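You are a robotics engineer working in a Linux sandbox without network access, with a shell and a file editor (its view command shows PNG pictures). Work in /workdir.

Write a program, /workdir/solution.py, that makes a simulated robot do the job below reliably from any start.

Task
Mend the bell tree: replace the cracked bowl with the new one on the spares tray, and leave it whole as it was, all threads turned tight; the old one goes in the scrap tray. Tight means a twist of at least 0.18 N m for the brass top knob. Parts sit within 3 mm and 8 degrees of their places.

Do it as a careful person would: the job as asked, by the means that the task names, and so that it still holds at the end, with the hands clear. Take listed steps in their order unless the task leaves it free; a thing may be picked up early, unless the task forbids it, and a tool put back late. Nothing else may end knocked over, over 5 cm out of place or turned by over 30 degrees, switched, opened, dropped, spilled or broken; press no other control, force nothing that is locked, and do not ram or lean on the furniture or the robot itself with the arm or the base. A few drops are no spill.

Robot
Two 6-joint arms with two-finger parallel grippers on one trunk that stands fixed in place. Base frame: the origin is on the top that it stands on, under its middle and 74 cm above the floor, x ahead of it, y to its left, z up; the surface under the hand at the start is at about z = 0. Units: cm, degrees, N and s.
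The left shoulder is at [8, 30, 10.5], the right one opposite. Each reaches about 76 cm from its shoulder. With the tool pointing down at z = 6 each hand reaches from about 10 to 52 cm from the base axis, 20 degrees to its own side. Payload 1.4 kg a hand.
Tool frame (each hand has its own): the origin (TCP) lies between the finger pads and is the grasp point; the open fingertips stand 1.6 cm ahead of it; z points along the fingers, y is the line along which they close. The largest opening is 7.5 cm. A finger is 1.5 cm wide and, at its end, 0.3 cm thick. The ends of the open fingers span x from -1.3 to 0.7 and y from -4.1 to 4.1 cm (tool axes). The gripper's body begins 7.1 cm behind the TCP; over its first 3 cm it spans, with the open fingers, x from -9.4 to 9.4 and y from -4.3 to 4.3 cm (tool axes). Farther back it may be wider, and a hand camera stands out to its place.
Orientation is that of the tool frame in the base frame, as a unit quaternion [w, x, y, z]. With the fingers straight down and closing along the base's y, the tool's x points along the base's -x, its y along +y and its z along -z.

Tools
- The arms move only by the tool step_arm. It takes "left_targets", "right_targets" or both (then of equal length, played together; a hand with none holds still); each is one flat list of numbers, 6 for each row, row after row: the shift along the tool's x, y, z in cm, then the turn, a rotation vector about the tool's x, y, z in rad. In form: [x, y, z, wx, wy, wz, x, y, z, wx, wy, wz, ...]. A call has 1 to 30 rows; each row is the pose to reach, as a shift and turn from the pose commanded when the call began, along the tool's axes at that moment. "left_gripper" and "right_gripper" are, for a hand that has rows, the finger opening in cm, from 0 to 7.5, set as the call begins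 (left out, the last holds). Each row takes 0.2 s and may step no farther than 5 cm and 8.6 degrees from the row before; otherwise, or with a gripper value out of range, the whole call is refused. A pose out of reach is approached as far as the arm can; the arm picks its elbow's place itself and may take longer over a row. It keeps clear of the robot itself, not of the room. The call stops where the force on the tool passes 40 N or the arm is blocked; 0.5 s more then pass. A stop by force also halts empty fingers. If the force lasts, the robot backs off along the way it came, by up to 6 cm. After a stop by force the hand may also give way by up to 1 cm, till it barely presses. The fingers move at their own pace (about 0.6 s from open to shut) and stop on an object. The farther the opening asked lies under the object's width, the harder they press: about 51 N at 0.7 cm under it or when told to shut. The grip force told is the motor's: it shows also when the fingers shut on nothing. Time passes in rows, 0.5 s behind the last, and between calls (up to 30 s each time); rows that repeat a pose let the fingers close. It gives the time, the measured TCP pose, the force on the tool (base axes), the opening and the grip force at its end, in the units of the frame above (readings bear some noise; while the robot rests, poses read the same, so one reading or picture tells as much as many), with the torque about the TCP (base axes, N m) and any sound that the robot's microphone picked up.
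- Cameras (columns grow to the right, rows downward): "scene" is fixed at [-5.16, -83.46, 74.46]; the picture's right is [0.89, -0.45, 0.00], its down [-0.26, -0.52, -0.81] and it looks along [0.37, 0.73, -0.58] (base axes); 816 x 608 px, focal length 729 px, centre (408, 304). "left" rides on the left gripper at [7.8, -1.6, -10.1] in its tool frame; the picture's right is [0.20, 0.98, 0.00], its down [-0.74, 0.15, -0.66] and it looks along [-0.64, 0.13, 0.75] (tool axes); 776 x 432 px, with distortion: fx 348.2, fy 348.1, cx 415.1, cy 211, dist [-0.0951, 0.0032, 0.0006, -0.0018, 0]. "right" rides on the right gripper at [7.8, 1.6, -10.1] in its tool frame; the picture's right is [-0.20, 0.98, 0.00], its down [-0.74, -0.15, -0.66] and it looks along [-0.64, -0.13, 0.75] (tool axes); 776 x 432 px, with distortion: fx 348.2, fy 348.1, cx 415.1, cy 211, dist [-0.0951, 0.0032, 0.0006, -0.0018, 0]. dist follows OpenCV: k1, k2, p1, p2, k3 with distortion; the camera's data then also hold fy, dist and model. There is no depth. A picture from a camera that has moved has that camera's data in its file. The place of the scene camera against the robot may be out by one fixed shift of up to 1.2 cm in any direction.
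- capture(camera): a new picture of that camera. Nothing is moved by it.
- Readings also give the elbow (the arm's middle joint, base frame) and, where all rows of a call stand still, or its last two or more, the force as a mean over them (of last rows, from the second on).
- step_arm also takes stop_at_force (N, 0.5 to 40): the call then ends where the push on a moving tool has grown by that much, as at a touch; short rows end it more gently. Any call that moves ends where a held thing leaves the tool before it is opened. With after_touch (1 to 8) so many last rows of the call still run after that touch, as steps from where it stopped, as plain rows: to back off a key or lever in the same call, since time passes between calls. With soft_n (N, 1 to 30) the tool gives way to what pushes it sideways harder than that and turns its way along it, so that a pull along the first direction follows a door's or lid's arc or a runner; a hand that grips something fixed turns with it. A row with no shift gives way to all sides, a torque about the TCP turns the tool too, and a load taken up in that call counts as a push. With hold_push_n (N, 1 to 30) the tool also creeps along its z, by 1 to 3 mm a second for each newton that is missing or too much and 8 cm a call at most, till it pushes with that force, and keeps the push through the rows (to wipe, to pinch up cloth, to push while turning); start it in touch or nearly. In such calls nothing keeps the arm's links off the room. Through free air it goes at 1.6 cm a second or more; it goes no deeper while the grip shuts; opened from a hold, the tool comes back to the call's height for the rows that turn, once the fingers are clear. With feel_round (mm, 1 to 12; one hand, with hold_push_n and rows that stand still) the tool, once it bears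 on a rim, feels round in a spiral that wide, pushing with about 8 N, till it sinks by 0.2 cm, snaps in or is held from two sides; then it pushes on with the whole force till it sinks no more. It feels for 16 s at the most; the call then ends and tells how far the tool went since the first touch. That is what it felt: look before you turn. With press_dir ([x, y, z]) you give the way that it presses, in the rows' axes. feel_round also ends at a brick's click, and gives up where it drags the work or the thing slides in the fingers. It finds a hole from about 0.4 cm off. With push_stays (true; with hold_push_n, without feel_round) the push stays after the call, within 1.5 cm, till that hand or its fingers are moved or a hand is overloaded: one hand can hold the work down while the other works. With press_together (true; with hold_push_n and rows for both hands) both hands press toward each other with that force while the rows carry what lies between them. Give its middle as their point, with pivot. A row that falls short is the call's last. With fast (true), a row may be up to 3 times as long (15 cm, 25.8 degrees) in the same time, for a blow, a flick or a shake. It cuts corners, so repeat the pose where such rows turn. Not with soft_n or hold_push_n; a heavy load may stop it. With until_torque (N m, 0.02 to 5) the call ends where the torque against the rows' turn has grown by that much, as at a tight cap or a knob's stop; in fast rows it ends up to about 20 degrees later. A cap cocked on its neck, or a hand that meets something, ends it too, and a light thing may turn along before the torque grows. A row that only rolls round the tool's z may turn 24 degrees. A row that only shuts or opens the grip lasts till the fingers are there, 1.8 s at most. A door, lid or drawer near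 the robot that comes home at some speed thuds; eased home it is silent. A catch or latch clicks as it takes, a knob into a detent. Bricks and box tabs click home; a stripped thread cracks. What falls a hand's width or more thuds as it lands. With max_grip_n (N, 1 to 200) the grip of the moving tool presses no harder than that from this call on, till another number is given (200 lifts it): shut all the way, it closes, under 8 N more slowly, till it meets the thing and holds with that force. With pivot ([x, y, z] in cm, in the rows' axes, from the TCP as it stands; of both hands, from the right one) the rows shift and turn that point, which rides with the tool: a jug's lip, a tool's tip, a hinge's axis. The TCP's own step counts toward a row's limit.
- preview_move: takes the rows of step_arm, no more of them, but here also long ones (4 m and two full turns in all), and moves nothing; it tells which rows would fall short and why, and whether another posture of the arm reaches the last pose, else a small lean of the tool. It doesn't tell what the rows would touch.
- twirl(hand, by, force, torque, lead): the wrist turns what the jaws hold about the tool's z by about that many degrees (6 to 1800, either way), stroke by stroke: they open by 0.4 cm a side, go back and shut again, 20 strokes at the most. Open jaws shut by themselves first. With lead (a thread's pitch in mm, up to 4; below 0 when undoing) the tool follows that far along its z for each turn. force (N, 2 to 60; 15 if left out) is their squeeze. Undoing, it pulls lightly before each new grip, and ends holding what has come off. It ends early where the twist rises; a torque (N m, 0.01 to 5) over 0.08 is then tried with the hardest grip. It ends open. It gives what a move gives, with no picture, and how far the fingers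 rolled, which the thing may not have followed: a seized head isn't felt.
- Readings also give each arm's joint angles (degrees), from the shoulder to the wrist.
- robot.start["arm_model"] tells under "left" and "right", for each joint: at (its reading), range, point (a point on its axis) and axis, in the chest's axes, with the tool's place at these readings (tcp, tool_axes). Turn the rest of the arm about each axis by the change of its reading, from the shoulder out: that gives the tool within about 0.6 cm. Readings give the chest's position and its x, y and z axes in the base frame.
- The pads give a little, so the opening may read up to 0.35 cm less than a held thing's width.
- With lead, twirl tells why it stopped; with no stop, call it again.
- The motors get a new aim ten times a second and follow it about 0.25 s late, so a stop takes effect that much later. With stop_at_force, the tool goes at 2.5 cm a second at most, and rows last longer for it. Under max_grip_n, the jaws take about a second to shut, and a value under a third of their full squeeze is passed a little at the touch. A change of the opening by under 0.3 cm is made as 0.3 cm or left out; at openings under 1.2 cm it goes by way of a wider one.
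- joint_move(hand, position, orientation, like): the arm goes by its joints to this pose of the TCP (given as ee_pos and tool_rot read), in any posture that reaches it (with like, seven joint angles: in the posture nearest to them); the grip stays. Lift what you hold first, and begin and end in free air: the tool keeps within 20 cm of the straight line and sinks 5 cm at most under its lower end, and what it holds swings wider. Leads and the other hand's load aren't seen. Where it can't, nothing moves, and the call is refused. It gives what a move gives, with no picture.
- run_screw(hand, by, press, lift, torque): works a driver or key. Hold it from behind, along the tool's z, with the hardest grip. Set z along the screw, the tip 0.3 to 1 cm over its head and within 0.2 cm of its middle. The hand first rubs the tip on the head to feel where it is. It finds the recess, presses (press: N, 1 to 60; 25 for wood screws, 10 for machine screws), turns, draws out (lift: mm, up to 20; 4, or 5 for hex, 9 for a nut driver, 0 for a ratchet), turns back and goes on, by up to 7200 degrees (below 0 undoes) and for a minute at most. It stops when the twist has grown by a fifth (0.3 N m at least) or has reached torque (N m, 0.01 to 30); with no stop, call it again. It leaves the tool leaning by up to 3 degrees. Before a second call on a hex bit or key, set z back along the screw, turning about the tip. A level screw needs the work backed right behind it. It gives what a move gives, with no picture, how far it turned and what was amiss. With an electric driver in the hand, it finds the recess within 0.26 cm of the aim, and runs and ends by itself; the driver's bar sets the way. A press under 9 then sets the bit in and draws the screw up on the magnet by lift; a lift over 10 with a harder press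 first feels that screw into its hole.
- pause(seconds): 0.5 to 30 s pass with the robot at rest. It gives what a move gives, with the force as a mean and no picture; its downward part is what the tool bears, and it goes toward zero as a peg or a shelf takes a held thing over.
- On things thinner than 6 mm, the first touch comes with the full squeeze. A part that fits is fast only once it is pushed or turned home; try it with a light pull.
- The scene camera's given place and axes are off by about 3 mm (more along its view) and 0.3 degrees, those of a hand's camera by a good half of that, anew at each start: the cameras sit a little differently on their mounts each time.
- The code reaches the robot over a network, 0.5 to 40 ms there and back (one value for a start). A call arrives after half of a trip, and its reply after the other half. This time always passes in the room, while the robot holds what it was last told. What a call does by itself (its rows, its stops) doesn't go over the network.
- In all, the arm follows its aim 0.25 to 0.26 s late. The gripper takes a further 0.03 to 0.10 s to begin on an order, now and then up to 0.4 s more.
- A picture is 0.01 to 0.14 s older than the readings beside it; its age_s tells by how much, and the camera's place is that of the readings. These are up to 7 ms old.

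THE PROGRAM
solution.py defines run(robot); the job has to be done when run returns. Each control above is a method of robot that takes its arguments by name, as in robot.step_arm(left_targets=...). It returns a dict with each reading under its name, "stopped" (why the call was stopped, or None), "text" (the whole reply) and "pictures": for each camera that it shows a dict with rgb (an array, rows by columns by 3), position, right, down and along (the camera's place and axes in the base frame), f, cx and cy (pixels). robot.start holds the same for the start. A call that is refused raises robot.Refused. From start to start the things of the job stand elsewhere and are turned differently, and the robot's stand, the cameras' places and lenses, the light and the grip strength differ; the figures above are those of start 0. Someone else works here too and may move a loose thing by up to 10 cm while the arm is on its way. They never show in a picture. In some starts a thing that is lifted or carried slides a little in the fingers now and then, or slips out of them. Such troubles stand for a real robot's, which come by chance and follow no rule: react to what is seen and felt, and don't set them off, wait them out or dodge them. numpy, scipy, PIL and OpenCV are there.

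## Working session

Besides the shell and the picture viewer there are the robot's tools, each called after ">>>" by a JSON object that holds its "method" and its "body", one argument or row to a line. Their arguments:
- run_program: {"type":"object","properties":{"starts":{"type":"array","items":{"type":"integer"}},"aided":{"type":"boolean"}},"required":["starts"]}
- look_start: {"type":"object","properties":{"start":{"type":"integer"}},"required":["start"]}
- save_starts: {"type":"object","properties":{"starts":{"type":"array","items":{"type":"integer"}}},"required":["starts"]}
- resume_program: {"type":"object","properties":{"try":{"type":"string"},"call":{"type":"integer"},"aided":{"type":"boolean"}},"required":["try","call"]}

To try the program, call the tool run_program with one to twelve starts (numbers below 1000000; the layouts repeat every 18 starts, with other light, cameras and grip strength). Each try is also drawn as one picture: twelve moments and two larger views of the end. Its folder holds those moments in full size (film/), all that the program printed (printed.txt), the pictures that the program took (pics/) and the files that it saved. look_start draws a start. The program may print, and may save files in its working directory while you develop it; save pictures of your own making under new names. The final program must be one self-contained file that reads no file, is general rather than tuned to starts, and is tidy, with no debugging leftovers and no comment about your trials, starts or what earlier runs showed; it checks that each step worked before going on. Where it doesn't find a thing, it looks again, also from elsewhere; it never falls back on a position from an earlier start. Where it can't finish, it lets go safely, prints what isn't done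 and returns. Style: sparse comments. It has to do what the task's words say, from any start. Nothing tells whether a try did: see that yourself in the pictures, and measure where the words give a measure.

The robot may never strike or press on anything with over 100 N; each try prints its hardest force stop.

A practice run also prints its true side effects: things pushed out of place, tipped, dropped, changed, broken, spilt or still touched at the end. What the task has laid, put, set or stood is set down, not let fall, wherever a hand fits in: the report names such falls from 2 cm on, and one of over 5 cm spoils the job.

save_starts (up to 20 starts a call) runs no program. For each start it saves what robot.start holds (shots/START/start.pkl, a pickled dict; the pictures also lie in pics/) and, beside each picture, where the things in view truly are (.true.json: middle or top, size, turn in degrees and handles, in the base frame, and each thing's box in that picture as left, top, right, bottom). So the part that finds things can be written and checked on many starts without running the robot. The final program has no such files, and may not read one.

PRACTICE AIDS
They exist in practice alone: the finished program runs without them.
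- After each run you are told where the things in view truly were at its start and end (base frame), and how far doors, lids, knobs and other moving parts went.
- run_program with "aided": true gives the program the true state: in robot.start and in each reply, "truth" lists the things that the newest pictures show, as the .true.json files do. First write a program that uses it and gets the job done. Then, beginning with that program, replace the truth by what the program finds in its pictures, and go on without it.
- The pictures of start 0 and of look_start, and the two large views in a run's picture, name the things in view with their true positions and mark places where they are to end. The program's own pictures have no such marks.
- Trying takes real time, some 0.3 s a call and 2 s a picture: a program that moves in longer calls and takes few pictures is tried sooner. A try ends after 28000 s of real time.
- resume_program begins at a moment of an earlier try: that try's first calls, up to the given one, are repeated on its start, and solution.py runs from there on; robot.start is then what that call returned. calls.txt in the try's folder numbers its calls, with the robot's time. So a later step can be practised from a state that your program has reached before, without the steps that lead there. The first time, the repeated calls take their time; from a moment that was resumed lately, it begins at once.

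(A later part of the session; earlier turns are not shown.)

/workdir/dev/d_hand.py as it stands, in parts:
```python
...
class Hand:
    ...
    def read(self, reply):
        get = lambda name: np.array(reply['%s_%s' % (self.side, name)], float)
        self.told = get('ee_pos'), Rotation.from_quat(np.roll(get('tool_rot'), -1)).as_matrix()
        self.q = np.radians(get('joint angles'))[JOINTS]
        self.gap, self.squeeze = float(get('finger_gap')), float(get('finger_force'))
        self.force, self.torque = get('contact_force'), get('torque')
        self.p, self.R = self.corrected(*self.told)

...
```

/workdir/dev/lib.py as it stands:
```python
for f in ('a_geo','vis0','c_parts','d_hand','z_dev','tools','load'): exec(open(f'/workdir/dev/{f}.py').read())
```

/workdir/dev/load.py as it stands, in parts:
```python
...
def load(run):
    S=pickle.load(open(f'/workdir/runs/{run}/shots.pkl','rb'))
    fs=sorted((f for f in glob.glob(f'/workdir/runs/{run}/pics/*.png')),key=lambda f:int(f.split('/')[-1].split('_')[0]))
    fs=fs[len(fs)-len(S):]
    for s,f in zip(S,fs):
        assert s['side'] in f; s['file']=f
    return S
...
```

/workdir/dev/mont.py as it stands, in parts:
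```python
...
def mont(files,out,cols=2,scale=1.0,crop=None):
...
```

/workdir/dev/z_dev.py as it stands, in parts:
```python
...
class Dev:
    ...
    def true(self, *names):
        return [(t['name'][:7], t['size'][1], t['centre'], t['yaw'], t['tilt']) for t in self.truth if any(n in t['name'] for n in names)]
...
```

View /workdir/start0/pics/000_scene.png

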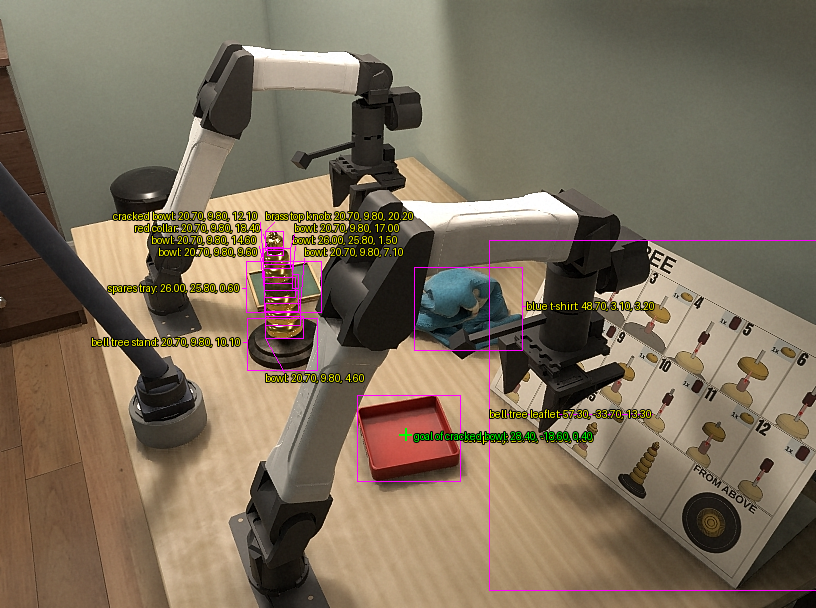

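```bash
cd /workdir/dev; python3 -c "
exec(open('lib.py').read())
S=load('005_start0')
for s in S[36:]: print(s['n'],s['tag'],s['side'],s['p'],s['gap'])
mont([s['file'] for s in S[39:51]],'/tmp/m.png',3,0.7)
"; cat /workdir/shots/0/pics/*scene.true.json | head -c 3000; ls /workdir/shots/0/pics; cat t9.py t10.py
```

```text
36  right [14.51 -3.96 18.41] 7.49
37  right [14.51 -3.96 18.41] 7.49
38  right [14.51 -3.96 18.41] 7.49
39 held knob left [19.85 10.14 24.41] 3.8
40 held knob right [14.51 -3.96 18.41] 7.49
41 laid knob left [43.49 43.17  2.08] 4.08
42 laid knob left [43.26 43.27  4.54] 7.49
43 take collar left [19.75 10.27 19.87] 4.68
44 held collar left [19.68 10.29 22.5 ] 2.42
45 held collar right [14.51 -3.96 18.41] 7.49
46 laid collar left [38.65 52.48  2.19] 3.61
47 laid collar left [38.56 52.5   4.64] 7.49
48 take bowl 6 left [19.66 10.24 18.06] 6.5
49 held bowl 6 left [19.63 10.39 22.52] 3.87
50 held bowl 6 right [14.51 -3.96 18.41] 7.49
51 laid bowl 6 left [31.93 60.06  2.34] 5.46
52 laid bowl 6 left [31.67 60.12  4.38] 7.46
53 take spacer 6 left [19.69 10.25 17.99] 3.95
54 held spacer 6 left [19.72 10.29 23.51] 1.51
55 held spacer 6 right [14.51 -3.96 18.41] 7.49
56 laid spacer 6 left [32.89 42.46  2.69] 2.99
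57 laid spacer 6 left [32.8  42.46  5.48] 7.49
58 take bowl 5 left [19.73 10.31 15.57] 6.89
59 held bowl 5 left [19.68 10.39 22.41] 4.29
60 held bowl 5 right [14.51 -3.96 18.41] 7.49
61 laid bowl 5 left [27.36 51.    2.03] 5.9
62 laid bowl 5 left [27.04 50.9   4.49] 7.49
63 take spacer 5 left [19.69 10.33 15.49] 3.98
64 held spacer 5 left [19.6  10.23 23.19] 1.51
65 held spacer 5 right [14.51 -3.96 18.41] 7.49
66 laid spacer 5 left [18.68 56.84  2.46] 2.99
67 laid spacer 5 left [18.58 56.64  5.1 ] 7.46
68 take bowl 4 left [19.74 10.28 12.99] 7.46
69 held bowl 4 left [19.45 10.46 22.47] 4.71
70 held bowl 4 right [14.51 -3.96 18.41] 7.49
71 laid bowl 4 left [22.98 66.15  2.25] 6.29
72 laid bowl 4 left [22.73 65.95  4.37] 7.49
{"time_s": 0.0, "things": [{"name": "bell tree stand", "centre": [20.7, 9.8, 10.1], "size": [12.4, 12.4, 20.1], "yaw": -85.0, "tilt": 0, "foot_top_z": [0.0, 20.1], "box": [247, 318, 317, 370]}, {"name": "bowl", "centre": [20.7, 9.8, 4.6], "size": [5.8, 6.0, 1.8], "yaw": -85.0, "tilt": 0, "foot_top_z": [3.7, 5.5], "box": [265, 316, 303, 338]}, {"name": "bowl", "centre": [20.7, 9.8, 7.1], "size": [5.4, 5.6, 1.8], "yaw": -85.0, "tilt": 0, "foot_top_z": [6.2, 8.0], "box": [265, 303, 300, 325]}, {"name": "bowl", "centre": [20.7, 9.8, 9.6], "size": [5.0, 5.2, 1.8], "yaw": -85.0, "tilt": 0, "foot_top_z": [8.7, 10.5], "box": [264, 290, 298, 311]}, {"name": "bowl", "centre": [26.0, 25.8, 1.5], "size": [4.6, 4.8, 1.8], "yaw": 83.0, "tilt": 0, "foot_top_z": [0.6, 2.4], "box": [292, 274, 298, 288]}, {"name": "bowl", "centre": [20.7, 9.8, 14.6], "size": [4.2, 4.4, 1.8], "yaw": -85.0, "tilt": 0, "foot_top_z": [13.7, 15.5], "box": [263, 264, 292, 283]}, {"name": "bowl", "centre": [20.7, 9.8, 17.0], "size": [3.8, 4.0, 1.8], "yaw": -85.0, "tilt": 0, "foot_top_z": [16.1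, 17.9], "box": [263, 248, 290, 268]}, {"name": "red collar", "centre": [20.7, 9.8, 18.4], "size": [2.1, 2.1, 0.9], "yaw": -85.0, "tilt": 0, "foot_top_z": [17.9, 18.8], "box": [267, 247, 283, 255]}, {"name": "brass top knob", "centre": [20.7, 9.8, 20.2], "size": [2.6, 2.5, 2.5], "yaw": -85.0, "tilt": 0, "foot_top_z": [18.9, 21.4], "box": [265, 231, 283, 250]}, {"name": "cracked bowl", "centre": [20.7, 9.8, 12.1], "size": [4.6, 4.8, 1.8], "yaw": -85.0, "tilt": 0, "foot_top_z": [11.2, 13.0], "box": [264, 277, 295, 297]}, {"name": "scrap tray", "top": [28.4, -18.6, 0.4], "size": [11.4, 11.4], "yaw": -103.0}, {"name": "bell tree leaflet", "centre": [57.3, -33.7, 13.3], "size": [42.0, 19.3, 26.5], "yaw": -81.0, "tilt": 0, "foot_top_z": [0.0, 26.5], "box": [489, 240, 816, 590]}, {"name": "spares tray", "centre": [26.0, 25.8, 0.6], "size": [12.0, 12.0, 1.1], "yaw": -97.0, "tilt": 0, "foot_top_z": [0.0, 1.1], "box": [246, 261, 321, 312]}, {"name": "scrap tray", "centre": [28.4, -18.6, 1.3], "size": [12.0, 12.0, 2.5], "yaw": -103.0, "tilt": 0, "foot_top_z": [0.0, 2.5], "box": [357, 395, 460, 481]}, {"name": "blue t-shirt", "centre": [48.7, 3.1, 3.2], "corners": [[38.8, 7.5, 0.2], [55.8, -6.9, 0.4], [58.8, -2.0, 0.4], [44.0, 14.8, 0.8]], "top_z": 11.1, "own_corners": [[56.6, 3.5, 0.1], [49.4, 2.7, 0.1], [43.8, 12.9, 0.1], [54.2, -4.6, 0.1]], "lies_open": 0.2, "neck": [40.3, 5.3, 0.5], "box": [414, 267, 522, 350]}]}000_left.json
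000_left.png
000_left.true.json
000_right.json
000_right.png
000_right.true.json
000_scene.json
000_scene.png
000_scene.true.json
exec(open('base0.py').read());exec(open('vis0.py').read())
np.set_printoptions(precision=2,suppress=True,linewidth=200)
F=pickle.load(open('fitall.pkl','rb'))
for st,xy in ((0,[20.7,9.8]),(6,[27.2,8.0])):
    d=pickle.load(open(f'../shots/{st}/start.pkl','rb'));K=Kin(d['arm_model']['left'],np.array(d['chest position']))
    def grav(q):
        p,R,P,A=K.fk(q,True)
        ms=[(1,(P[1]+P[2])/2,1.3),(2,(P[2]+P[3])/2,0.9),(3,P[4],0.46),(4,P[5],0.35),(5,p+R@[-4.4,0,-9],0.6)]
        return np.array([sum(m*9.81*np.cross(c-P[i],[0,0,-1])@A[i]/100 for j,c,m in ms if j>=i) for i in range(6)])
    prev=K.at
    for o in F[st]: o['g']=grav(o['q']);o['fk']=K.fk(o['q']);o['dir']=np.sign(o['q']-prev);prev=o['q']
    names=dict(off=6,grav=6,scale=1,camrot=3,camt=3,back=6,gain=6,tilt=2)
    for use in (['off'],['off','scale'],['off','scale','camrot'],['off','scale','camt'],['off','scale','back'],['off','scale','grav'],['off','scale','gain'],['off','scale','tilt'],['off','scale','grav','back','camt']):
        def split(x):
            o={k:np.zeros(n) for k,n in names.items()};i=0
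            for k in use: o[k]=x[i:i+names[k]];i+=names[k]
            return o
        def res(x,raw=False):
            out=[];m=split(x)
            for o in F[st]:
                dq=m['off']+m['grav']*o['g']+m['back']*o['dir']+m['gain']*(o['q']-K.at)
                p1,R1=K.fk(o['q']+dq);p0,R0=o['fk'];cam=np.array([7.75,-1.6,-10.1])
                pt=R0.T@(o['f']['p']+0*o['f']['axis']-p0);ax=R0.T@o['f']['axis'];E=rot(m['camrot'])
                pt=cam+E@(pt-cam)*(1+m['scale'])+m['camt']*57.3/10;ax=R1@E@ax;pt=p1+R1@pt
                T=rot(np.r_[m['tilt'],0]);pt=T@(pt-K.pt[0])+K.pt[0];ax=T@ax
                out.append(np.r_[pt-np.r_[xy,15],np.degrees(ax[:2])])
            out=np.array(out)
            return out if raw else np.r_[(out/[.05,.05,.05,.3,.3]).ravel(),x/0.05]
        r=least_squares(res,np.zeros(sum(names[k] for k in use)),loss='soft_l1');e=res(r.x,True)
        print(st,'rms',np.sqrt((e**2).mean(0)),*[f'{k}{np.degrees(v)}' for k,v in split(r.x).items() if k in use])
exec(open('lib.py').read())
S=load('005_start0')
ims=[crop(S[i],[19.9,10,20.3],75,2.4) for i in (39,44,49,54,69)]+[crop(S[i],[20.5,10,20.3],40,4.5) for i in (40,45,50,55,70)]+[crop(S[i],S[i]['p']-UP,75,2.4) for i in (41,46,51,56,71)]
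mont(ims,'../pics/z.png',5)
```

View /tmp/m.png

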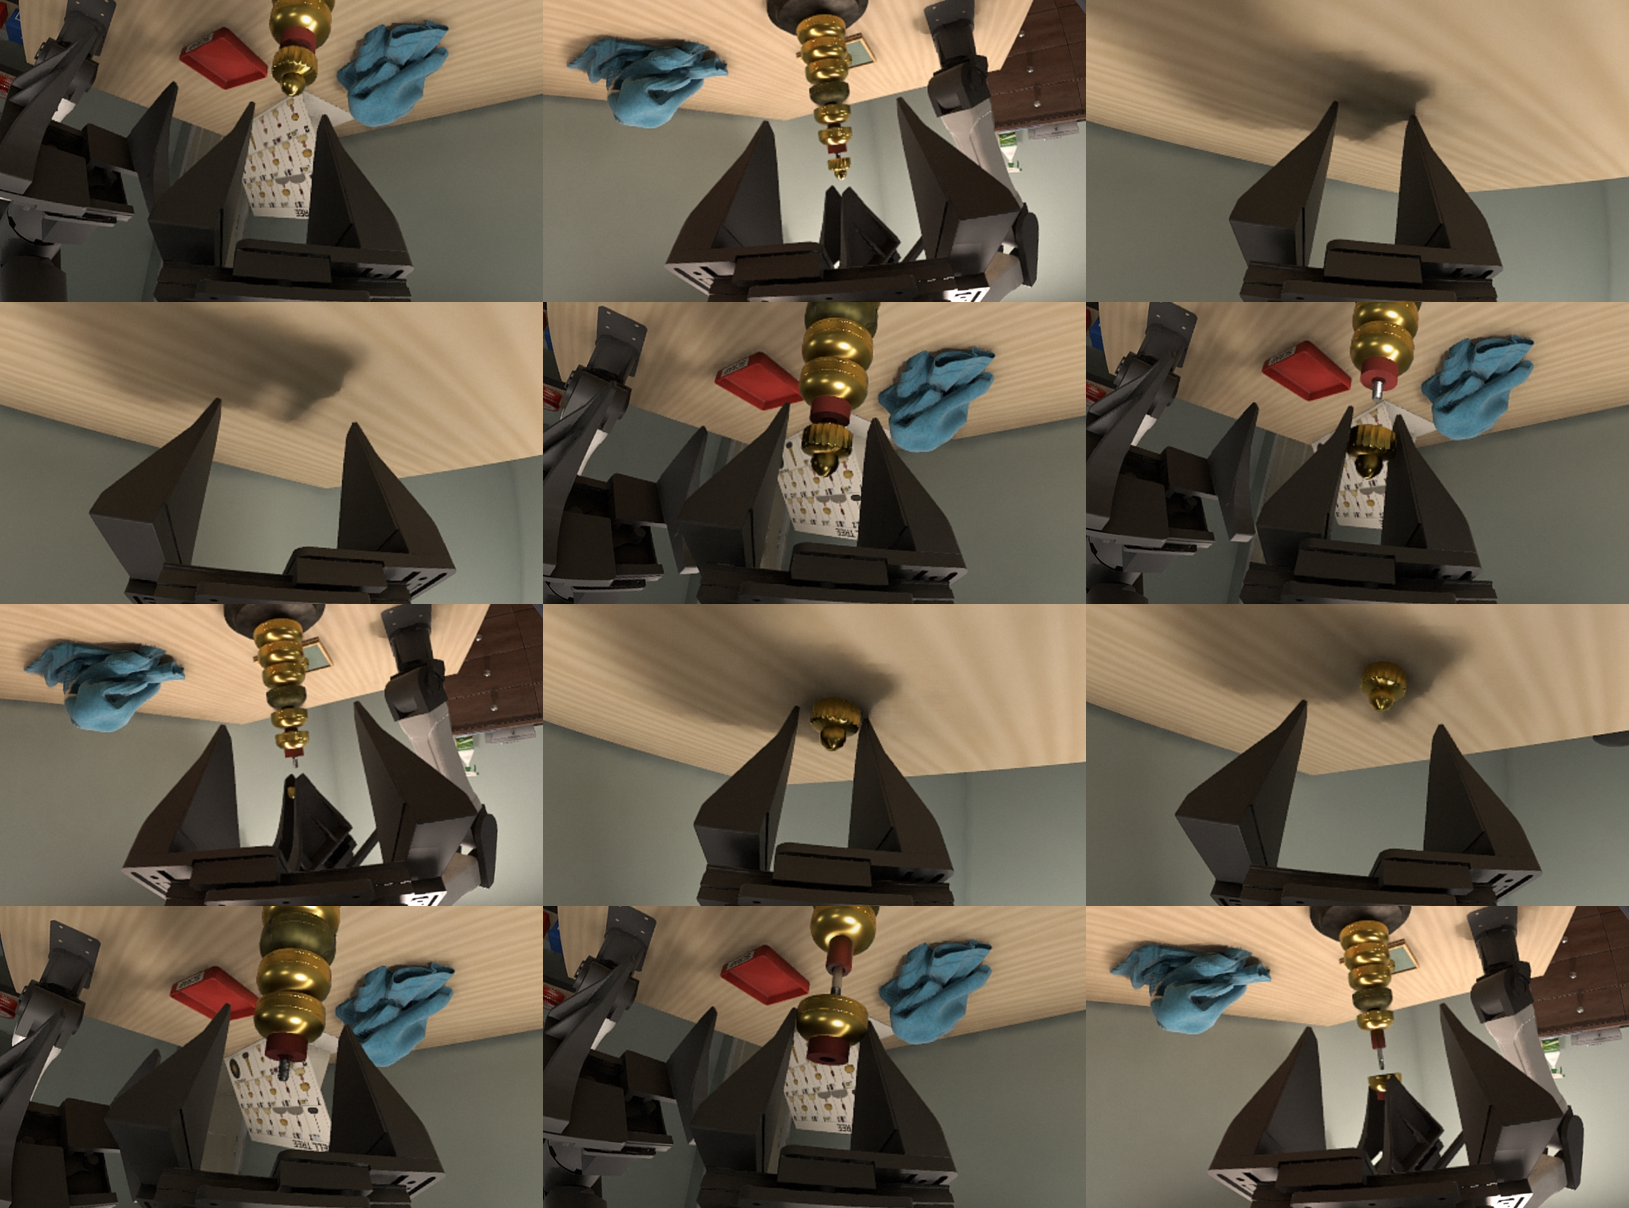

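View /workdir/pics/z.png

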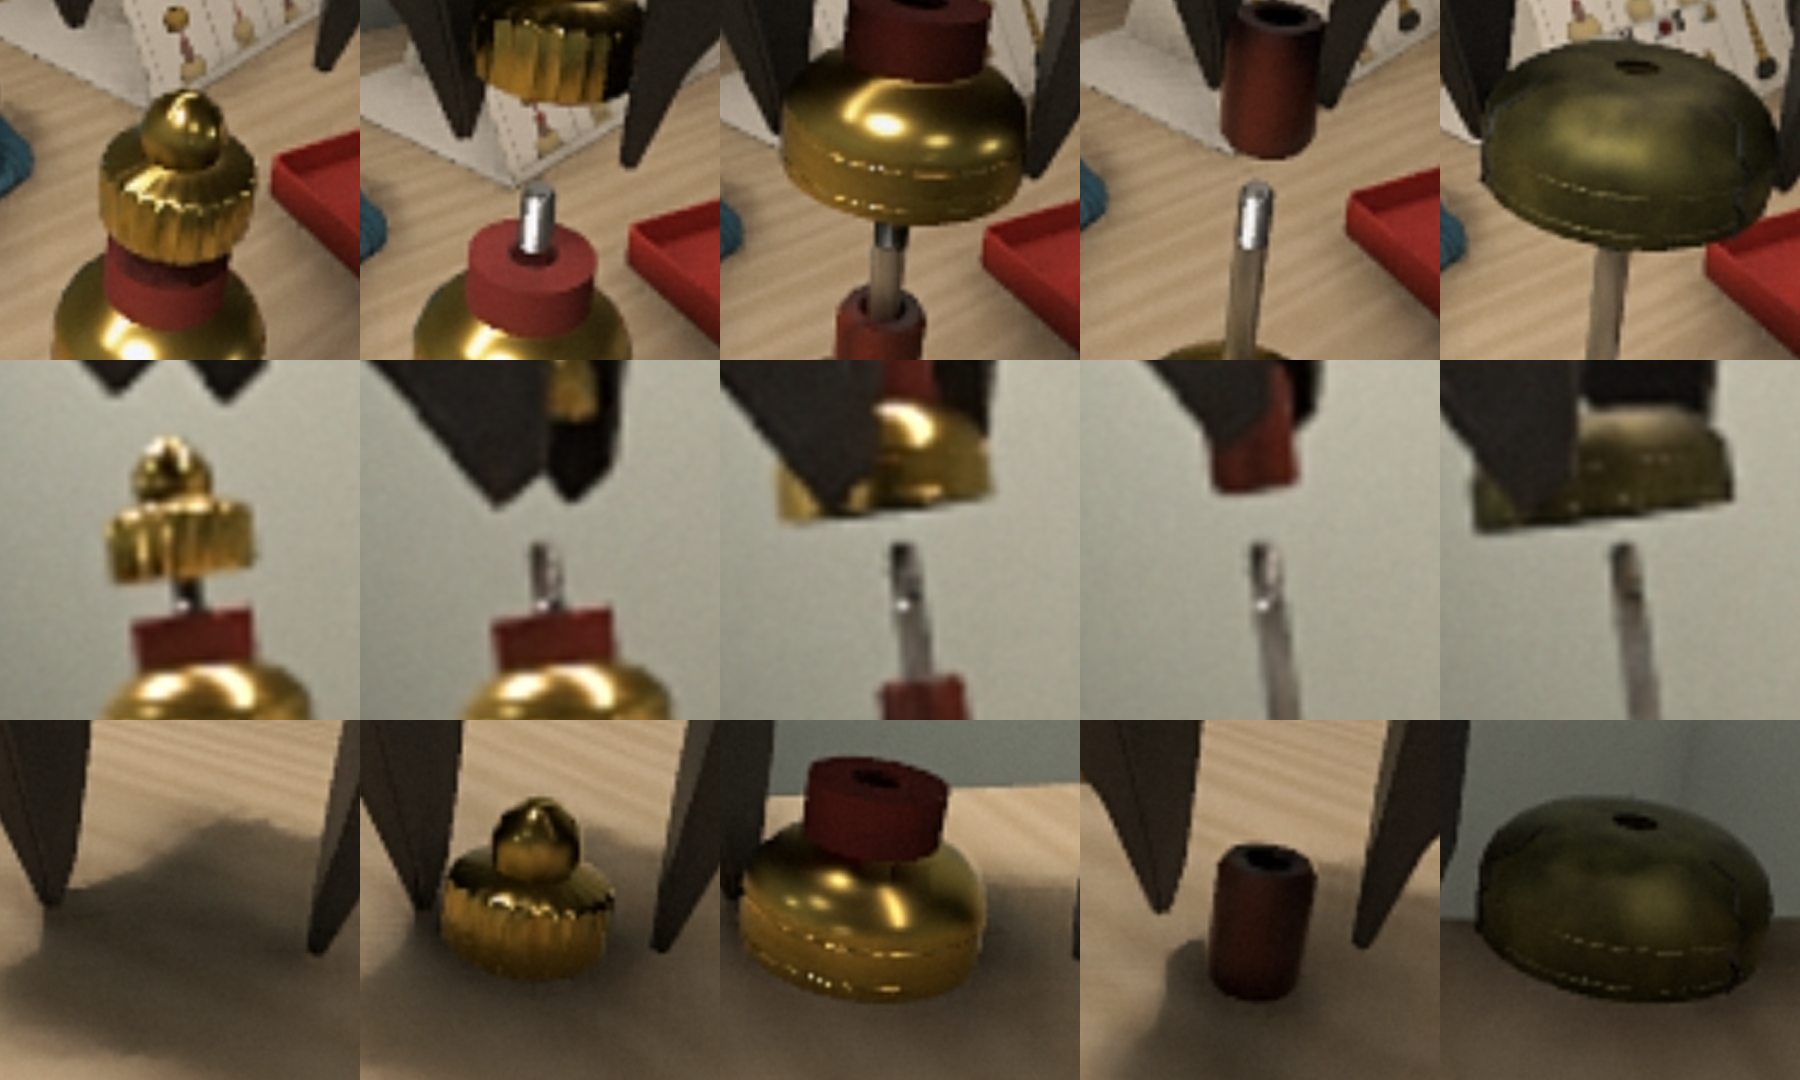

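```bash
cd /workdir; grep -n "undo\|back" -B1 runs/006_start6/log.txt | cut -c1-260 | head -30; tail -5 runs/005_start0/log.txt | cut -c1-260; cat runs/005_start0/printed.txt | tail -20; ls runs/005_start0; python3 - <<'E'
import pickle
d=pickle.load(open('/workdir/shots/0/start.pkl','rb'))
print(d.keys()); print(d['arm_model']['left'])
E
```

```text
42-[23 46s]     mv l [26.61  8.47 20.81] err [-0.07  0.1   0.12] [-0.2  0.  -0.2] F [-2.8  7.   0.3] T [-0.13 -0.06 -0.14] gap 2.46 28.6 t 29.8
43:[23 46s] TRUE undo 10.1 Tz -0.14 lag -0.2 sq 28.6 [([27.2, 8.0, 10.1], -68.0), ([27.2, 8.0, 20.2], 33.0)]
44-[24 51s]     mv l [26.99  8.85 20.81] err [-0.12  0.01  0.03] [-0.  -0.1 -0.1] F [-6.4  2.  -4.5] T [ 0.04 -0.09  0.09] gap 4.15 0.1 t 32.3
45:[24 51s] TRUE back Tz 0.09 lag -0.1 sq 0.1 [([27.2, 8.0, 10.1], -68.0), ([27.2, 8.0, 20.2], 33.0)]
46-[25 65s]     mv l [26.61  8.47 20.81] err [-0.09  0.07  0.13] [-0.4  0.1 -0.2] F [ 1.3 -0.2  1.3] T [ 0.01  0.06 -0.07] gap 2.52 28.1 t 35.7
47:[25 65s] TRUE undo 12.6 Tz -0.07 lag -0.2 sq 28.1 [([27.2, 8.0, 10.1], -68.0), ([27.2, 8.0, 20.2], 133.0)]
48-[26 68s]     mv l [26.99  8.85 20.81] err [-0.08  0.03  0.06] [-0.  -0.1 -0. ] F [-7.   1.2 -7.9] T [ 0.06 -0.1   0.13] gap 4.21 0.0 t 37.8
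49:[26 68s] TRUE back Tz 0.13 lag -0.0 sq 0.0 [([27.2, 8.0, 10.1], -68.0), ([27.2, 8.0, 20.2], 133.0)]
50-[27 84s]     mv l [26.61  8.47 20.81] err [-0.08  0.08  0.13] [-0.5  0.4 -0.1] F [-2.3  6.3 -0.6] T [-0.12  0.06 -0.15] gap 2.49 28.9 t 40.7
51:[27 84s] TRUE undo 16.8 Tz -0.15 lag -0.1 sq 28.9 [([27.2, 8.0, 10.1], -68.0), ([27.2, 8.0, 20.2], -129.0)]
52-[28 93s]     mv l [26.99  8.85 20.81] err [-0.03 -0.1  -0.01] [ 0.2 -0.1 -0.3] F [-6.   2.1 -5.9] T [-0.07 -0.07  0.08] gap 4.18 0.0 t 43.9
53:[28 93s] TRUE back Tz 0.08 lag -0.3 sq 0.0 [([27.2, 8.0, 10.1], -68.0), ([27.2, 8.0, 20.2], -129.0)]
54-[29 107s]     mv l [26.61  8.47 20.81] err [-0.15  0.05  0.1 ] [-0.4  0.3 -0.2] F [-2.3  7.5 -0.1] T [-0.27  0.06 -0.1 ] gap 2.41 26.7 t 46.4
55:[29 107s] TRUE undo 20.1 Tz -0.1 lag -0.2 sq 26.7 [([27.2, 8.0, 10.1], -68.0), ([27.2, 8.0, 20.3], -30.0)]
56-[30 113s]     mv l [26.99  8.85 20.81] err [-0.02 -0.05 -0.09] [-0.   0.1 -0. ] F [ 3.  -2.5  1.8] T [ 0.12 -0.03  0.13] gap 4.23 0.2 t 49.0
57:[30 113s] TRUE back Tz 0.13 lag -0.0 sq 0.2 [([27.2, 8.0, 10.1], -68.0), ([27.2, 8.0, 20.3], -30.0)]
[490]     mv l [22.75 65.93  1.66] err [0.23 0.23 0.59] [ 0.8 -0.6 -0.4] F [-1.6 -2.7  4.3] T [ 0.03 -0.09 -0.08] gap 6.29 0.1 t 791.9
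[491]   shot 71 left laid bowl 4
[492]     mv l [22.75 65.93  4.86] err [-0.02  0.02 -0.49] [-0.3  0.1  0. ] F [-0.2 -0.7 -4.1] T [ 0.11 -0.06 -0.06] gap 7.49 0.1 t 792.9
[493]   shot 72 left laid bowl 4
[493] TRUE [('bowl', 6.0, [20.7, 9.8, 4.6], -85.0, 0), ('bowl', 5.6, [20.7, 9.8, 7.1], -85.0, 0), ('bowl', 5.2, [20.7, 9.8, 9.6], -85.0, 0), ('bowl', 4.8, [26.0, 25.8, 1.5], 83.0, 0), ('bowl', 4.4, [29.3, 51.2, 0.9], 15.0, 0), ('bowl', 4.0, [33.7, 60.4, 0.9], 
calls.txt
film
film.png
log.txt
pics
printed.txt
shots.pkl
solution.py
dict_keys(['stopped', 'text', 'time_s', 'left_ee_pos', 'left_tool_rot', 'left_contact_force', 'left_torque', 'left_finger_gap', 'left_finger_force', 'left_joint angles', 'left_elbow', 'right_ee_pos', 'right_tool_rot', 'right_contact_force', 'right_torque', 'right_finger_gap', 'right_finger_force', 'right_joint angles', 'right_elbow', 'chest position', 'chest axes', 'pictures', 'arm_model'])
{'at': [0.46, 25.61, 0.01, 75.97, 79.28, 89.52, 0.41], 'range': [[-148.0, 173.0], [-88.0, 118.0], [0.0, 0.0], [2.0, 175.0], [-88.0, 88.0], [2.0, 178.0], [-118.0, 118.0]], 'point': [[6.0, 30.0, -4.09], [8.0, 29.98, 0.0], [8.0, 29.98, 0.0], [19.41, 29.89, 23.81], [44.62, 29.69, 24.77], [48.46, 29.66, 17.31], [44.45, 29.66, 13.84]], 'axis': [[0.0, 0.0, -1.0], [0.008, 1.0, 0.0], [0.0, 0.0, 0.0], [0.008, 1.0, 0.0], [0.008, 1.0, 0.0], [0.9999, -0.008, -0.0149], [0.015, 0.0082, 0.9999]], 'slides': [False, False, False, False, False, False, False], 'tcp': [39.86, 29.56, 0.81], 'tool_axes': [[-0.9999, 0.0008, 0.015], [0.0006, 1.0, -0.0082], [-0.015, -0.0082, -0.9999]]}
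```

```bash
cd /workdir; head -c 900 runs/005_start0/calls.txt; echo; sed -n 1,45p runs/005_start0/log.txt | cut -c1-200; grep -n "take bowl 5" -B8 -A22 runs/005_start0/log.txt | cut -c1-190; python3 - <<'E'
import pickle
d=pickle.load(open('/workdir/shots/0/start.pkl','rb'))
print(d['left_joint angles'],d['left_tool_rot'],d['left_ee_pos'])
E
```

```text
1 0.8 s joint_move
2 1.5 s joint_move
3 3.3 s step_arm
4 5.7 s step_arm
5 5.7 s capture
6 7.8 s step_arm
7 7.8 s capture
8 9.6 s step_arm
9 9.7 s capture
10 11.3 s step_arm
11 11.4 s capture
12 13.7 s step_arm
13 13.7 s capture
14 16.0 s step_arm
15 16.1 s capture
16 18.3 s step_arm
17 18.4 s capture
18 22.4 s step_arm
19 22.5 s capture
20 23.8 s step_arm
21 24.5 s step_arm
22 25.2 s step_arm
23 26.0 s step_arm
24 26.7 s step_arm
25 26.8 s capture
26 28.9 s step_arm
27 30.3 s step_arm
28 33.4 s step_arm
29 34.6 s step_arm
30 37.7 s step_arm
31 39.1 s step_arm
32 42.2 s step_arm
33 43.4 s step_arm
34 43.4 s capture
35 44.6 s step_arm
36 45.7 s step_arm
37 48.9 s step_arm
38 50.2 s step_arm
39 53.4 s step_arm
40 54.6 s step_arm
41 57.7 s step_arm
42 59.1 s step_arm
43 62.2 s step_arm
44 63.4 s step_arm
45 63.4 s capture
46 64.6 s step_arm
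47 65.7 s step_arm
48 68.9 s step_arm
49 70.2 s ste
[0] mount [ 0.05 -0.39 -0.06] 0.8820047091388744
[1]     mv l [39.86 29.55 11.31] err [0. 0. 0.] [0. 0. 0.] F [-0.5 -0.6 -0.4] T [-0.03 -0.04 -0.02] gap 7.49 0.0 t 0.8
[1] mount [ 0.03 -0.08  0.12] 0.8460138020275915
[2]     mv r [ 39.56 -29.62  12.18] err [0. 0. 0.] [0. 0. 0.] F [ 0.4  0.5 -0.1] T [ 0.02  0.   -0.03] gap 7.49 0.1 t 1.5
[3]     mv l [36. 30. 26.] err [-0.1   0.03 -0.19] [-0.3  0.6  0. ] F [-1.  -0.3 -4.1] T [-0.02 -0.1  -0.03] gap 7.49 0.1 t 3.3
[4]     mv l [20.7  9.8 26. ] err [-0.25  0.19 -0.01] [-0.1  0.   0. ] F [ 2.7 -3.   6.9] T [ 0.05  0.22 -0.03] gap 7.49 0.2 t 5.7
[5]   shot 0 left 
[5] tree [20.85  8.24  0.84] [-0.68  1.9 ] 0.8 194
[5] calib [-0.4   0.05  1.1   0.68  0.48 -0.2 ] [20.75  9.11] 0.04435857861628575
[6]     mv l [20.75  9.11 25.  ] err [-0.08 -0.02 -0.08] [-0.1  0.2 -0.1] F [ 1.2  4.8 -7.4] T [-0.12  0.04 -0.09] gap 7.49 0.0 t 7.8
[7]   shot 1 left 
[7] tree [20.57  8.81  0.11] [0.42 2.21] 0.8 184
[7] calib [-0.41 -0.7   1.46  1.7   0.4  -1.33] [20.34  9.77] 1.1969301667299643
[8]     mv l [10.46 11.32 15.  ] err [ 0.15  0.03 -0.01] [ 0.3 -0.3  0.2] F [-0.4 -5.1  5.7] T [ 0.15 -0.09  0.08] gap 7.49 0.0 t 9.6
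[9]   shot 2 left 
[9] tree [20.19  9.69 -0.03] [-0.1   1.36] 0.77 592
[9] calib [-0.39 -0.64  1.31  2.21  0.39 -0.94] [20.18  9.88] 1.265140309169989
[10]     mv l [ 9.31 11.58  9.  ] err [-0.03  0.27  0.07] [0.4 0.3 0. ] F [-0.3 -1.3  4.2] T [ 0.19  0.07 -0.05] gap 7.49 0.2 t 11.3
[11]   shot 3 left 
[11] tree [19.89  9.81  0.22] [-0.79  1.78] 0.68 696
[11] calib [-0.46 -1.08  1.48  2.39 -0.31 -1.51] [19.89  9.99] 1.3816524832464
[12]     mv l [17.54 13.22 24.  ] err [ 0.06  0.04 -0.15] [-0.6 -0.3  0.2] F [-2.6  2.4 -6.8] T [-0.05 -0.09  0.07] gap 7.49 0.0 t 13.7
[13]   shot 4 left 
[13] tree [19.88  9.97 -0.04] [0.21 0.48] 0.76 396
[13] calib [-0.45 -1.03  1.43  2.45 -0.29 -1.52] [19.89  9.98] 1.2492968325718163
[14]     mv l [19.89  9.98 25.  ] err [-0.04 -0.04 -0.08] [ 0.2 -0.2 -0.1] F [-3.7  2.3 -8.1] T [-0.06 -0.12  0.07] gap 7.49 0.1 t 16.0
[15]   shot 5 left 
[15] tree [19.86 10.   -0.06] [-0.2  -1.14] 0.75 182
[15] calib [-0.52 -0.97  1.3   2.52 -0.45 -1.62] [19.87  9.96] 1.2447218644534923
[16]     mv l [19.87  9.96 24.  ] err [-0.01  0.06  0.08] [ 0.  -0.1 -0.2] F [ 1.2 -1.1  3.6] T [ 0.05  0.05 -0.04] gap 7.49 0.1 t 18.3
[17]   shot 6 left 
[17] tree [19.87  9.99  0.02] [ 0.96 -0.41] 0.79 217
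[17] calib [-0.53 -1.24  1.55  2.34 -0.36 -1.64] [19.9 10. ] 1.2079461998875902
[18]     mv r [14.98 -4.17 18.  ] err [-0.11 -0.29 -0.15] [-0.7  0.4 -0.4] F [ 2.1 -2.5  1. ] T [-0.07  0.13  0.03] gap 7.49 0.1 t 22.4
[19]   shot 7 right 
[19] tree [21.29  9.2  -1.08] [1.78 1.84] 0.75 440
[19] calib [ 1.34 -0.85  0.3  -1.58  0.14 -1.22] [20.51 10.03] 0.2645433872422061
[20]     mv l [19.7  10.29 20.81] err [ 0.08 -0.13  0.03] [0.1 0.1 0.3] F [ 0.7 -1.5  4.9] T [0.14 0.06 0.05] gap 4.99 0.0 t 23.8
[21]     mv l [19.7  10.29 20.81] err [ 0.07 -0.03  0.05] [ 0.1 -0.   0.3] F [ 2.5 -2.   4. ] T [ 0.06  0.07 -0.04] gap 4.99 0.0 t 24.5
[22]     mv l [19.7  10.29 20.81] err [ 0.04 -0.01  0.11] [-0.1 -0.2  0.4] F [ 1.8 -1.   1. ] T [-0.03 -0.01  0.04] gap 4.99 0.0 t 25.2
[23]     mv l [19.7  10.29 20.81] err [-0.02  0.11 -0.08] [0.1 0.1 0.3] F [ 0.1 -1.3  2.3] T [0.06 0.01 0.03] gap 4.99 0.0 t 26.0
[24]     mv l [19.7  10.29 20.81] err [-0.03  0.1  -0.08] [0.1 0.1 0.3] F [ 1.  -0.2  0.2] T [0.01 0.02 0.01] gap 4.99 0.1 t 26.7
[25]   shot 8 left 
[25] tree [19.85 10.03  0.03] [-0.05  0.53] 0.77 350
[26]     mv l [19.91 10.37 20.84] err [-0.03  0.02 -0.08] [ 0.1 -0.2  0.2] F [-2.  -0.1 -3.3] T [ 0.01 -0.03  0.02] gap 4.99 0.0 t 28.9
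492-[433]     mv l [32.86 42.52  2.36] err [ 0.03 -0.06  0.33] [-0.1 -0.1 -0.1] F [0.1 0.2 0.4] T [-0.01  0.05  0.01] gap 2.99 0.1 t 719.4
493-[434]   shot 56 left laid spacer 6
494-[435]     mv l [32.86 42.52  5.56] err [-0.06 -0.06 -0.08] [-0.1  0.1  0. ] F [-0.3 -0.7 -4.2] T [ 0.1  -0.12  0.11] gap 7.49 0.1 t 720.4
495-[436]   shot 57 left laid spacer 6
496-[436] TRUE [('wooden ', 1.5, [35.0, 42.4, 1.1], -5.0, 0)]
497-[437]     mv l [19.9 10.  23.5] err [-0.02  0.1   0.12] [-0.1 -0.1  0.4] F [ 4.1 -3.5  5.5] T [ 0.06  0.2  -0.04] gap 7.49 0.0 t 724.4
498-[438]     mv l [19.7  10.29 15.51] err [-0.12 -0.03  0.19] [0.  0.1 0.4] F [ 2.3 -2.8  3.1] T [0.14 0.1  0.  ] gap 6.89 0.2 t 725.6
499-[439]     mv l [19.7  10.29 15.51] err [0.03 0.03 0.06] [-0.   0.1  0.4] F [-0.3 -1.9  1.8] T [0.07 0.04 0.06] gap 6.89 0.1 t 726.3
500:[440]   shot 58 left take bowl 5
501-[440] tree [19.82 10.02 -0.02] [-0.17  0.55] 0.77 451
502-[441]     mv l [19.62 10.3  15.49] err [ 0.06 -0.03  0.09] [-0.   0.   0.3] F [ 0.6 -0.7  1.1] T [ 0.02  0.05 -0.05] gap 6.89 0.1 t 727.3
503-[442]     mv l [19.62 10.3  15.49] err [0.06 0.02 0.  ] [-0.   0.   0.3] F [ 0.3 -1.5  1.1] T [ 0.04  0.05 -0.01] gap 6.89 0.0 t 728.1
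504-[443]     mv l [19.62 10.3  15.49] err [ 0.04  0.05 -0.02] [-0.  -0.   0.2] F [-0.5  0.5  0.9] T [0.   0.07 0.01] gap 4.29 30.0 t 730.6
505-[444]     mv l [19.62 10.3  22.66] err [ 0.05  0.09 -0.25] [0.1 0.1 0.2] F [-0.8  2.2 -5. ] T [-0.07 -0.01 -0.03] gap 4.29 29.6 t 733.4
506-[445]   shot 59 left held bowl 5
507-[446]   shot 60 right held bowl 5
508-[446] TRUE [('bowl', 6.0, [20.7, 9.8, 4.6], -85.0, 0), ('bowl', 5.6, [20.7, 9.8, 7.1], -85.0, 0), ('bowl', 5.2, [20.7, 9.8, 9.6], -85.0, 0), ('bowl', 4.8, [26.0, 25.8, 1.5], 83.0, 0), ('
509-[447]     mv l [26.96 50.96  2.86] err [ 0.02 -0.11 -0.1 ] [-0.6  0.2 -0.3] F [-3.5 -3.9  0.1] T [-0.14  0.15 -0.08] gap 4.29 29.6 t 738.1
510-[448]     mv l [26.96 50.96  2.26] err [ 0.02 -0.1  -0.04] [-0.6  0.2 -0.3] F [0.8 0.4 0.3] T [-0.03  0.06 -0.02] gap 4.29 29.2 t 738.8
511-[449]     mv l [26.96 50.96  2.06] err [ 0.05 -0.08 -0.05] [-0.4  0.1 -0.3] F [-0.8  0.3  2.5] T [-0.1   0.02 -0.08] gap 4.29 29.8 t 739.6
512-[450]     mv l [26.96 50.96  1.86] err [0.11 0.   0.16] [-0.4 -0.1 -0.2] F [-0.6  0.5  2.5] T [-0.13  0.08 -0.01] gap 4.29 30.1 t 740.3
513-[451]     mv l [26.96 50.96  1.66] err [0.26 0.13 0.32] [ 0.1 -0.6 -0.2] F [-0.7 -0.6  3.8] T [-0.04  0.05 -0.03] gap 4.29 29.6 t 741.0
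514-[452]     mv l [26.96 50.96  1.66] err [0.41 0.04 0.37] [-0.1 -1.  -0.2] F [-1.8 -0.8  2.8] T [-0.1   0.01 -0.06] gap 5.9 0.0 t 742.4
515-[453]   shot 61 left laid bowl 5
516-[454]     mv l [26.96 50.96  4.86] err [ 0.09 -0.06 -0.37] [-0.4 -0.1 -0.3] F [ 0.3  1.2 -6. ] T [ 0.08 -0.18 -0.08] gap 7.49 0.0 t 743.4
517-[455]   shot 62 left laid bowl 5
518-[455] TRUE [('bowl', 6.0, [20.7, 9.8, 4.6], -85.0, 0), ('bowl', 5.6, [20.7, 9.8, 7.1], -85.0, 0), ('bowl', 5.2, [20.7, 9.8, 9.6], -85.0, 0), ('bowl', 4.8, [26.0, 25.8, 1.5], 83.0, 0), ('
519-[456]     mv l [19.9 10.  23.5] err [-0.09  0.21 -0.06] [0.1 0.  0.4] F [ 0.1  2.8 -2.8] T [ 0.01  0.01 -0.08] gap 7.49 0.0 t 747.8
520-[457]     mv l [19.7  10.29 15.52] err [-0.03  0.03  0.12] [ 0.  -0.3  0. ] F [ 4.1 -3.   4.8] T [ 0.15  0.15 -0.04] gap 4.5 0.0 t 749.0
521-[458]     mv l [19.7  10.29 15.52] err [ 0.03  0.07 -0.05] [-0.  -0.3  0.2] F [ 0.4 -1.   1.5] T [0.02 0.04 0.03] gap 3.98 0.1 t 749.7
522-[459]     mv l [19.7  10.29 15.52] err [-0.02  0.04 -0.04] [ 0.1 -0.3  0.2] F [ 0.5 -1.3  1.8] T [0.05 0.01 0.02] gap 3.98 0.0 t 750.5
[0.5, 25.6, 0.0, 76.0, 79.3, 89.5, 0.4] [-0.008, 0.0, 1.0, -0.004] [39.86, 29.55, 11.31]
```

```bash
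cd /workdir; grep -h "reach\|stop" runs/006_*/log.txt | cut -c1-420 | head -8; python3 - <<'E'
import json,glob
for s in range(18):
    T={}
    for f in glob.glob(f'/workdir/shots/{s}/pics/*.true.json'):
        for t in json.load(open(f))['things']:
            if 'centre' in t:
                n=t['name']
                if n=='bowl' and t['centre'][2]>2: continue
                T[n]=(t['centre'][:2],t.get('yaw'))
    print(s,*[(k[:6],T.get(k)) for k in ('bell tree stand','spares tray','bowl','scrap tray','blue t-shirt')])
E
```

```text
[10 11s]     mv l [12.51 -2.11  9.  ] err [ 0.86 -0.25  3.78] [ 6.  15.4  0.2] F [-1.3 -8.2  2.8] T [0.05 0.   0.04] gap 7.49 0.1 t 12.6 left hand out of reach, approached as far as the arm can: row 2 (row 2: the arm would meet the robot's body; short by 0.9 cm and 4.0 degrees)
[12 14s]     mv l [21.04 -1.98 24.  ] err [ 0.81 -1.34 -2.07] [ 1.9  9.1 12.8] F [-5.6 10.  -8. ] T [-0.13 -0.08  0.01] gap 7.49 0.1 t 14.8 left hand out of reach, approached as far as the arm can: row 6 (row 6: joint 4 at its end (1 is at the shoulder); short by 2.3 cm and 7.0 degrees)
[27 69s]     mv l [22.21 -5.39 20.82] err [ 2.   -0.65 -2.19] [ 0.9  8.1 -2.7] F [ 0.7 -0.4 -0.3] T [-0.07 -0.03 -0.03] gap 2.13 26.4 t 33.5 stopped in row 11 (left hand): the held thing left the tool; the commanded pose is now the measured one
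[48 356s]     mv l [22.7  -5.16 20.82] err [-0.4  -1.59  0.7 ] [-4.4  0.5 -1.1] F [ 5.4 -7.8  6.1] T [0.04 0.01 0.02] gap 0.0 42.8 t 102.3 stopped in row 13 (left hand): the held thing left the tool; the commanded pose is now the measured one
[52 425s]     mv l [22.7  -5.16 20.82] err [-0.75 -1.56  0.94] [-4.5  0.9 -1.7] F [-0.3  0.6 -1.1] T [-0.05  0.03 -0.03] gap 0.08 0.1 t 116.5 stopped in row 13 (left hand): the held thing left the tool; the commanded pose is now the measured one
[49 344s]     mv l [26.61  8.47 20.81] err [ 0.11 -1.07  0.49] [  -3.1   -3.3 -101.3] F [ 0.7 -1.2  0.9] T [-0.03  0.01 -0.01] gap 4.23 0.1 t 112.3 left hand out of reach, approached as far as the arm can: row 1 (row 1: the arm can't take that pose from this posture; short by 0.0 cm and 3.0 degrees)
[50 357s]     mv l [26.99  8.85 20.81] err [-0.39 -1.4   0.66] [ -6.8  -1.3 -22.5] F [-3.9 -3.  -1.9] T [-0.06 -0.1   0.04] gap 0.0 38.6 t 115.6 left hand out of reach, approached as far as the arm can: row 7 (row 7: joint 4 at its end (1 is at the shoulder); short by 0.1 cm and 5.0 degrees)
[51 359s]     mv l [26.99  8.85 20.81] err [-0.47 -1.81  0.88] [ -8.1  -1.1 -22.6] F [ 0.2 -0.2  1.5] T [0.   0.02 0.02] gap 4.96 0.0 t 117.6 left hand out of reach, approached as far as the arm can: row 1 (row 1: joint 4 at its end (1 is at the shoulder); short by 0.0 cm and 5.0 degrees)
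0 ('bell t', ([20.7, 9.8], -85.0)) ('spares', ([26.0, 25.8], -97.0)) ('bowl', ([26.0, 25.8], 83.0)) ('scrap ', ([28.4, -18.6], -103.0)) ('blue t', ([48.7, 3.1], None))
1 ('bell t', ([16.7, 4.1], -148.0)) ('spares', ([23.0, 21.7], -98.0)) ('bowl', ([21.0, 24.3], -138.0)) ('scrap ', ([23.3, -22.3], -105.0)) ('blue t', ([43.7, -1.9], None))
2 ('bell t', ([22.6, -0.4], -90.0)) ('spares', ([28.4, 19.5], -76.0)) ('bowl', ([29.8, 22.4], -88.0)) ('scrap ', ([28.2, -23.8], -91.0)) ('blue t', ([48.7, -1.9], None))
3 ('bell t', ([18.4, 5.0], -87.0)) ('spares', ([24.3, 30.5], -86.0)) ('bowl', ([27.4, 31.0], -139.0)) ('scrap ', ([22.4, -11.9], -98.0)) ('blue t', ([43.7, 8.1], None))
4 ('bell t', ([24.1, 9.0], -114.0)) ('spares', ([29.7, 31.9], -95.0)) ('bowl', ([30.8, 34.0], -33.0)) ('scrap ', ([27.6, -14.1], -92.0)) ('blue t', ([48.7, 8.1], None))
5 ('bell t', ([16.9, 12.9], -67.0)) ('spares', ([30.8, 30.4], -92.0)) ('bowl', ([33.7, 28.0], 107.0)) ('scrap ', ([29.1, -13.5], -77.0)) ('blue t', ([48.7, 8.1], None))
6 ('bell t', ([27.2, 8.0], -68.0)) ('spares', ([25.5, 24.4], -97.0)) ('bowl', ([23.9, 23.9], 61.0)) ('scrap ', ([27.7, -17.2], -84.0)) ('blue t', ([48.7, 3.1], None))
7 ('bell t', ([23.1, 5.8], -129.0)) ('spares', ([28.7, 30.8], -97.0)) ('bowl', ([30.3, 33.2], 22.0)) ('scrap ', ([28.9, -12.9], -99.0)) ('blue t', ([48.7, 8.1], None))
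8 ('bell t', ([17.6, 6.0], -51.0)) ('spares', ([29.3, 27.8], -79.0)) ('bowl', ([27.0, 27.9], 69.0)) ('scrap ', ([29.3, -13.0], -97.0)) ('blue t', ([48.7, 8.1], None))
9 ('bell t', ([24.0, 15.1], -56.0)) ('spares', ([26.6, 34.9], -93.0)) ('bowl', ([28.0, 37.7], -151.0)) ('scrap ', ([27.2, -9.2], -62.0)) ('blue t', ([48.7, 13.1], None))
10 ('bell t', ([22.7, 8.7], -141.0)) ('spares', ([26.5, 30.3], -107.0)) ('bowl', ([29.7, 32.5], -146.0)) ('scrap ', ([26.9, -13.0], -71.0)) ('blue t', ([48.7, 8.1], None))
11 ('bell t', ([21.1, 7.3], -108.0)) ('spares', ([31.8, 30.4], -86.0)) ('bowl', ([34.4, 28.8], 148.0)) ('scrap ', ([28.7, -13.5], -102.0)) ('blue t', ([48.7, 8.1], None))
12 ('bell t', ([20.3, 8.4], -69.0)) ('spares', ([28.0, 37.0], -90.0)) ('bowl', ([29.3, 36.0], 11.0)) ('scrap ', ([29.4, -8.8], -91.0)) ('blue t', ([48.7, 13.1], None))
13 ('bell t', ([19.7, -0.1], -33.0)) ('spares', ([30.5, 18.5], -86.0)) ('bowl', ([30.5, 18.5], 94.0)) ('scrap ', ([27.8, -21.8], -88.0)) ('blue t', ([48.7, -1.9], None))
14 ('bell t', ([23.6, 13.6], -26.0)) ('spares', ([22.4, 36.5], -96.0)) ('bowl', ([19.6, 38.0], -176.0)) ('scrap ', ([22.3, -8.3], -84.0)) ('blue t', ([43.7, 13.1], None))
15 ('bell t', ([24.8, 6.9], -75.0)) ('spares', ([31.7, 30.7], -126.0)) ('bowl', ([34.4, 29.3], 168.0)) ('scrap ', ([27.3, -13.7], -92.0)) ('blue t', ([48.7, 8.1], None))
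16 ('bell t', ([23.0, -5.5], -89.0)) ('spares', ([21.7, 21.4], -101.0)) ('bowl', ([19.1, 19.5], 148.0)) ('scrap ', ([24.6, -22.3], -76.0)) ('blue t', ([43.7, -1.9], None))
17 ('bell t', ([24.5, 6.9], -115.0)) ('spares', ([25.3, 28.6], -106.0)) ('bowl', ([25.3, 28.6], 74.0)) ('scrap ', ([29.4, -11.8], -98.0)) ('blue t', ([48.7, 8.1], None))
```

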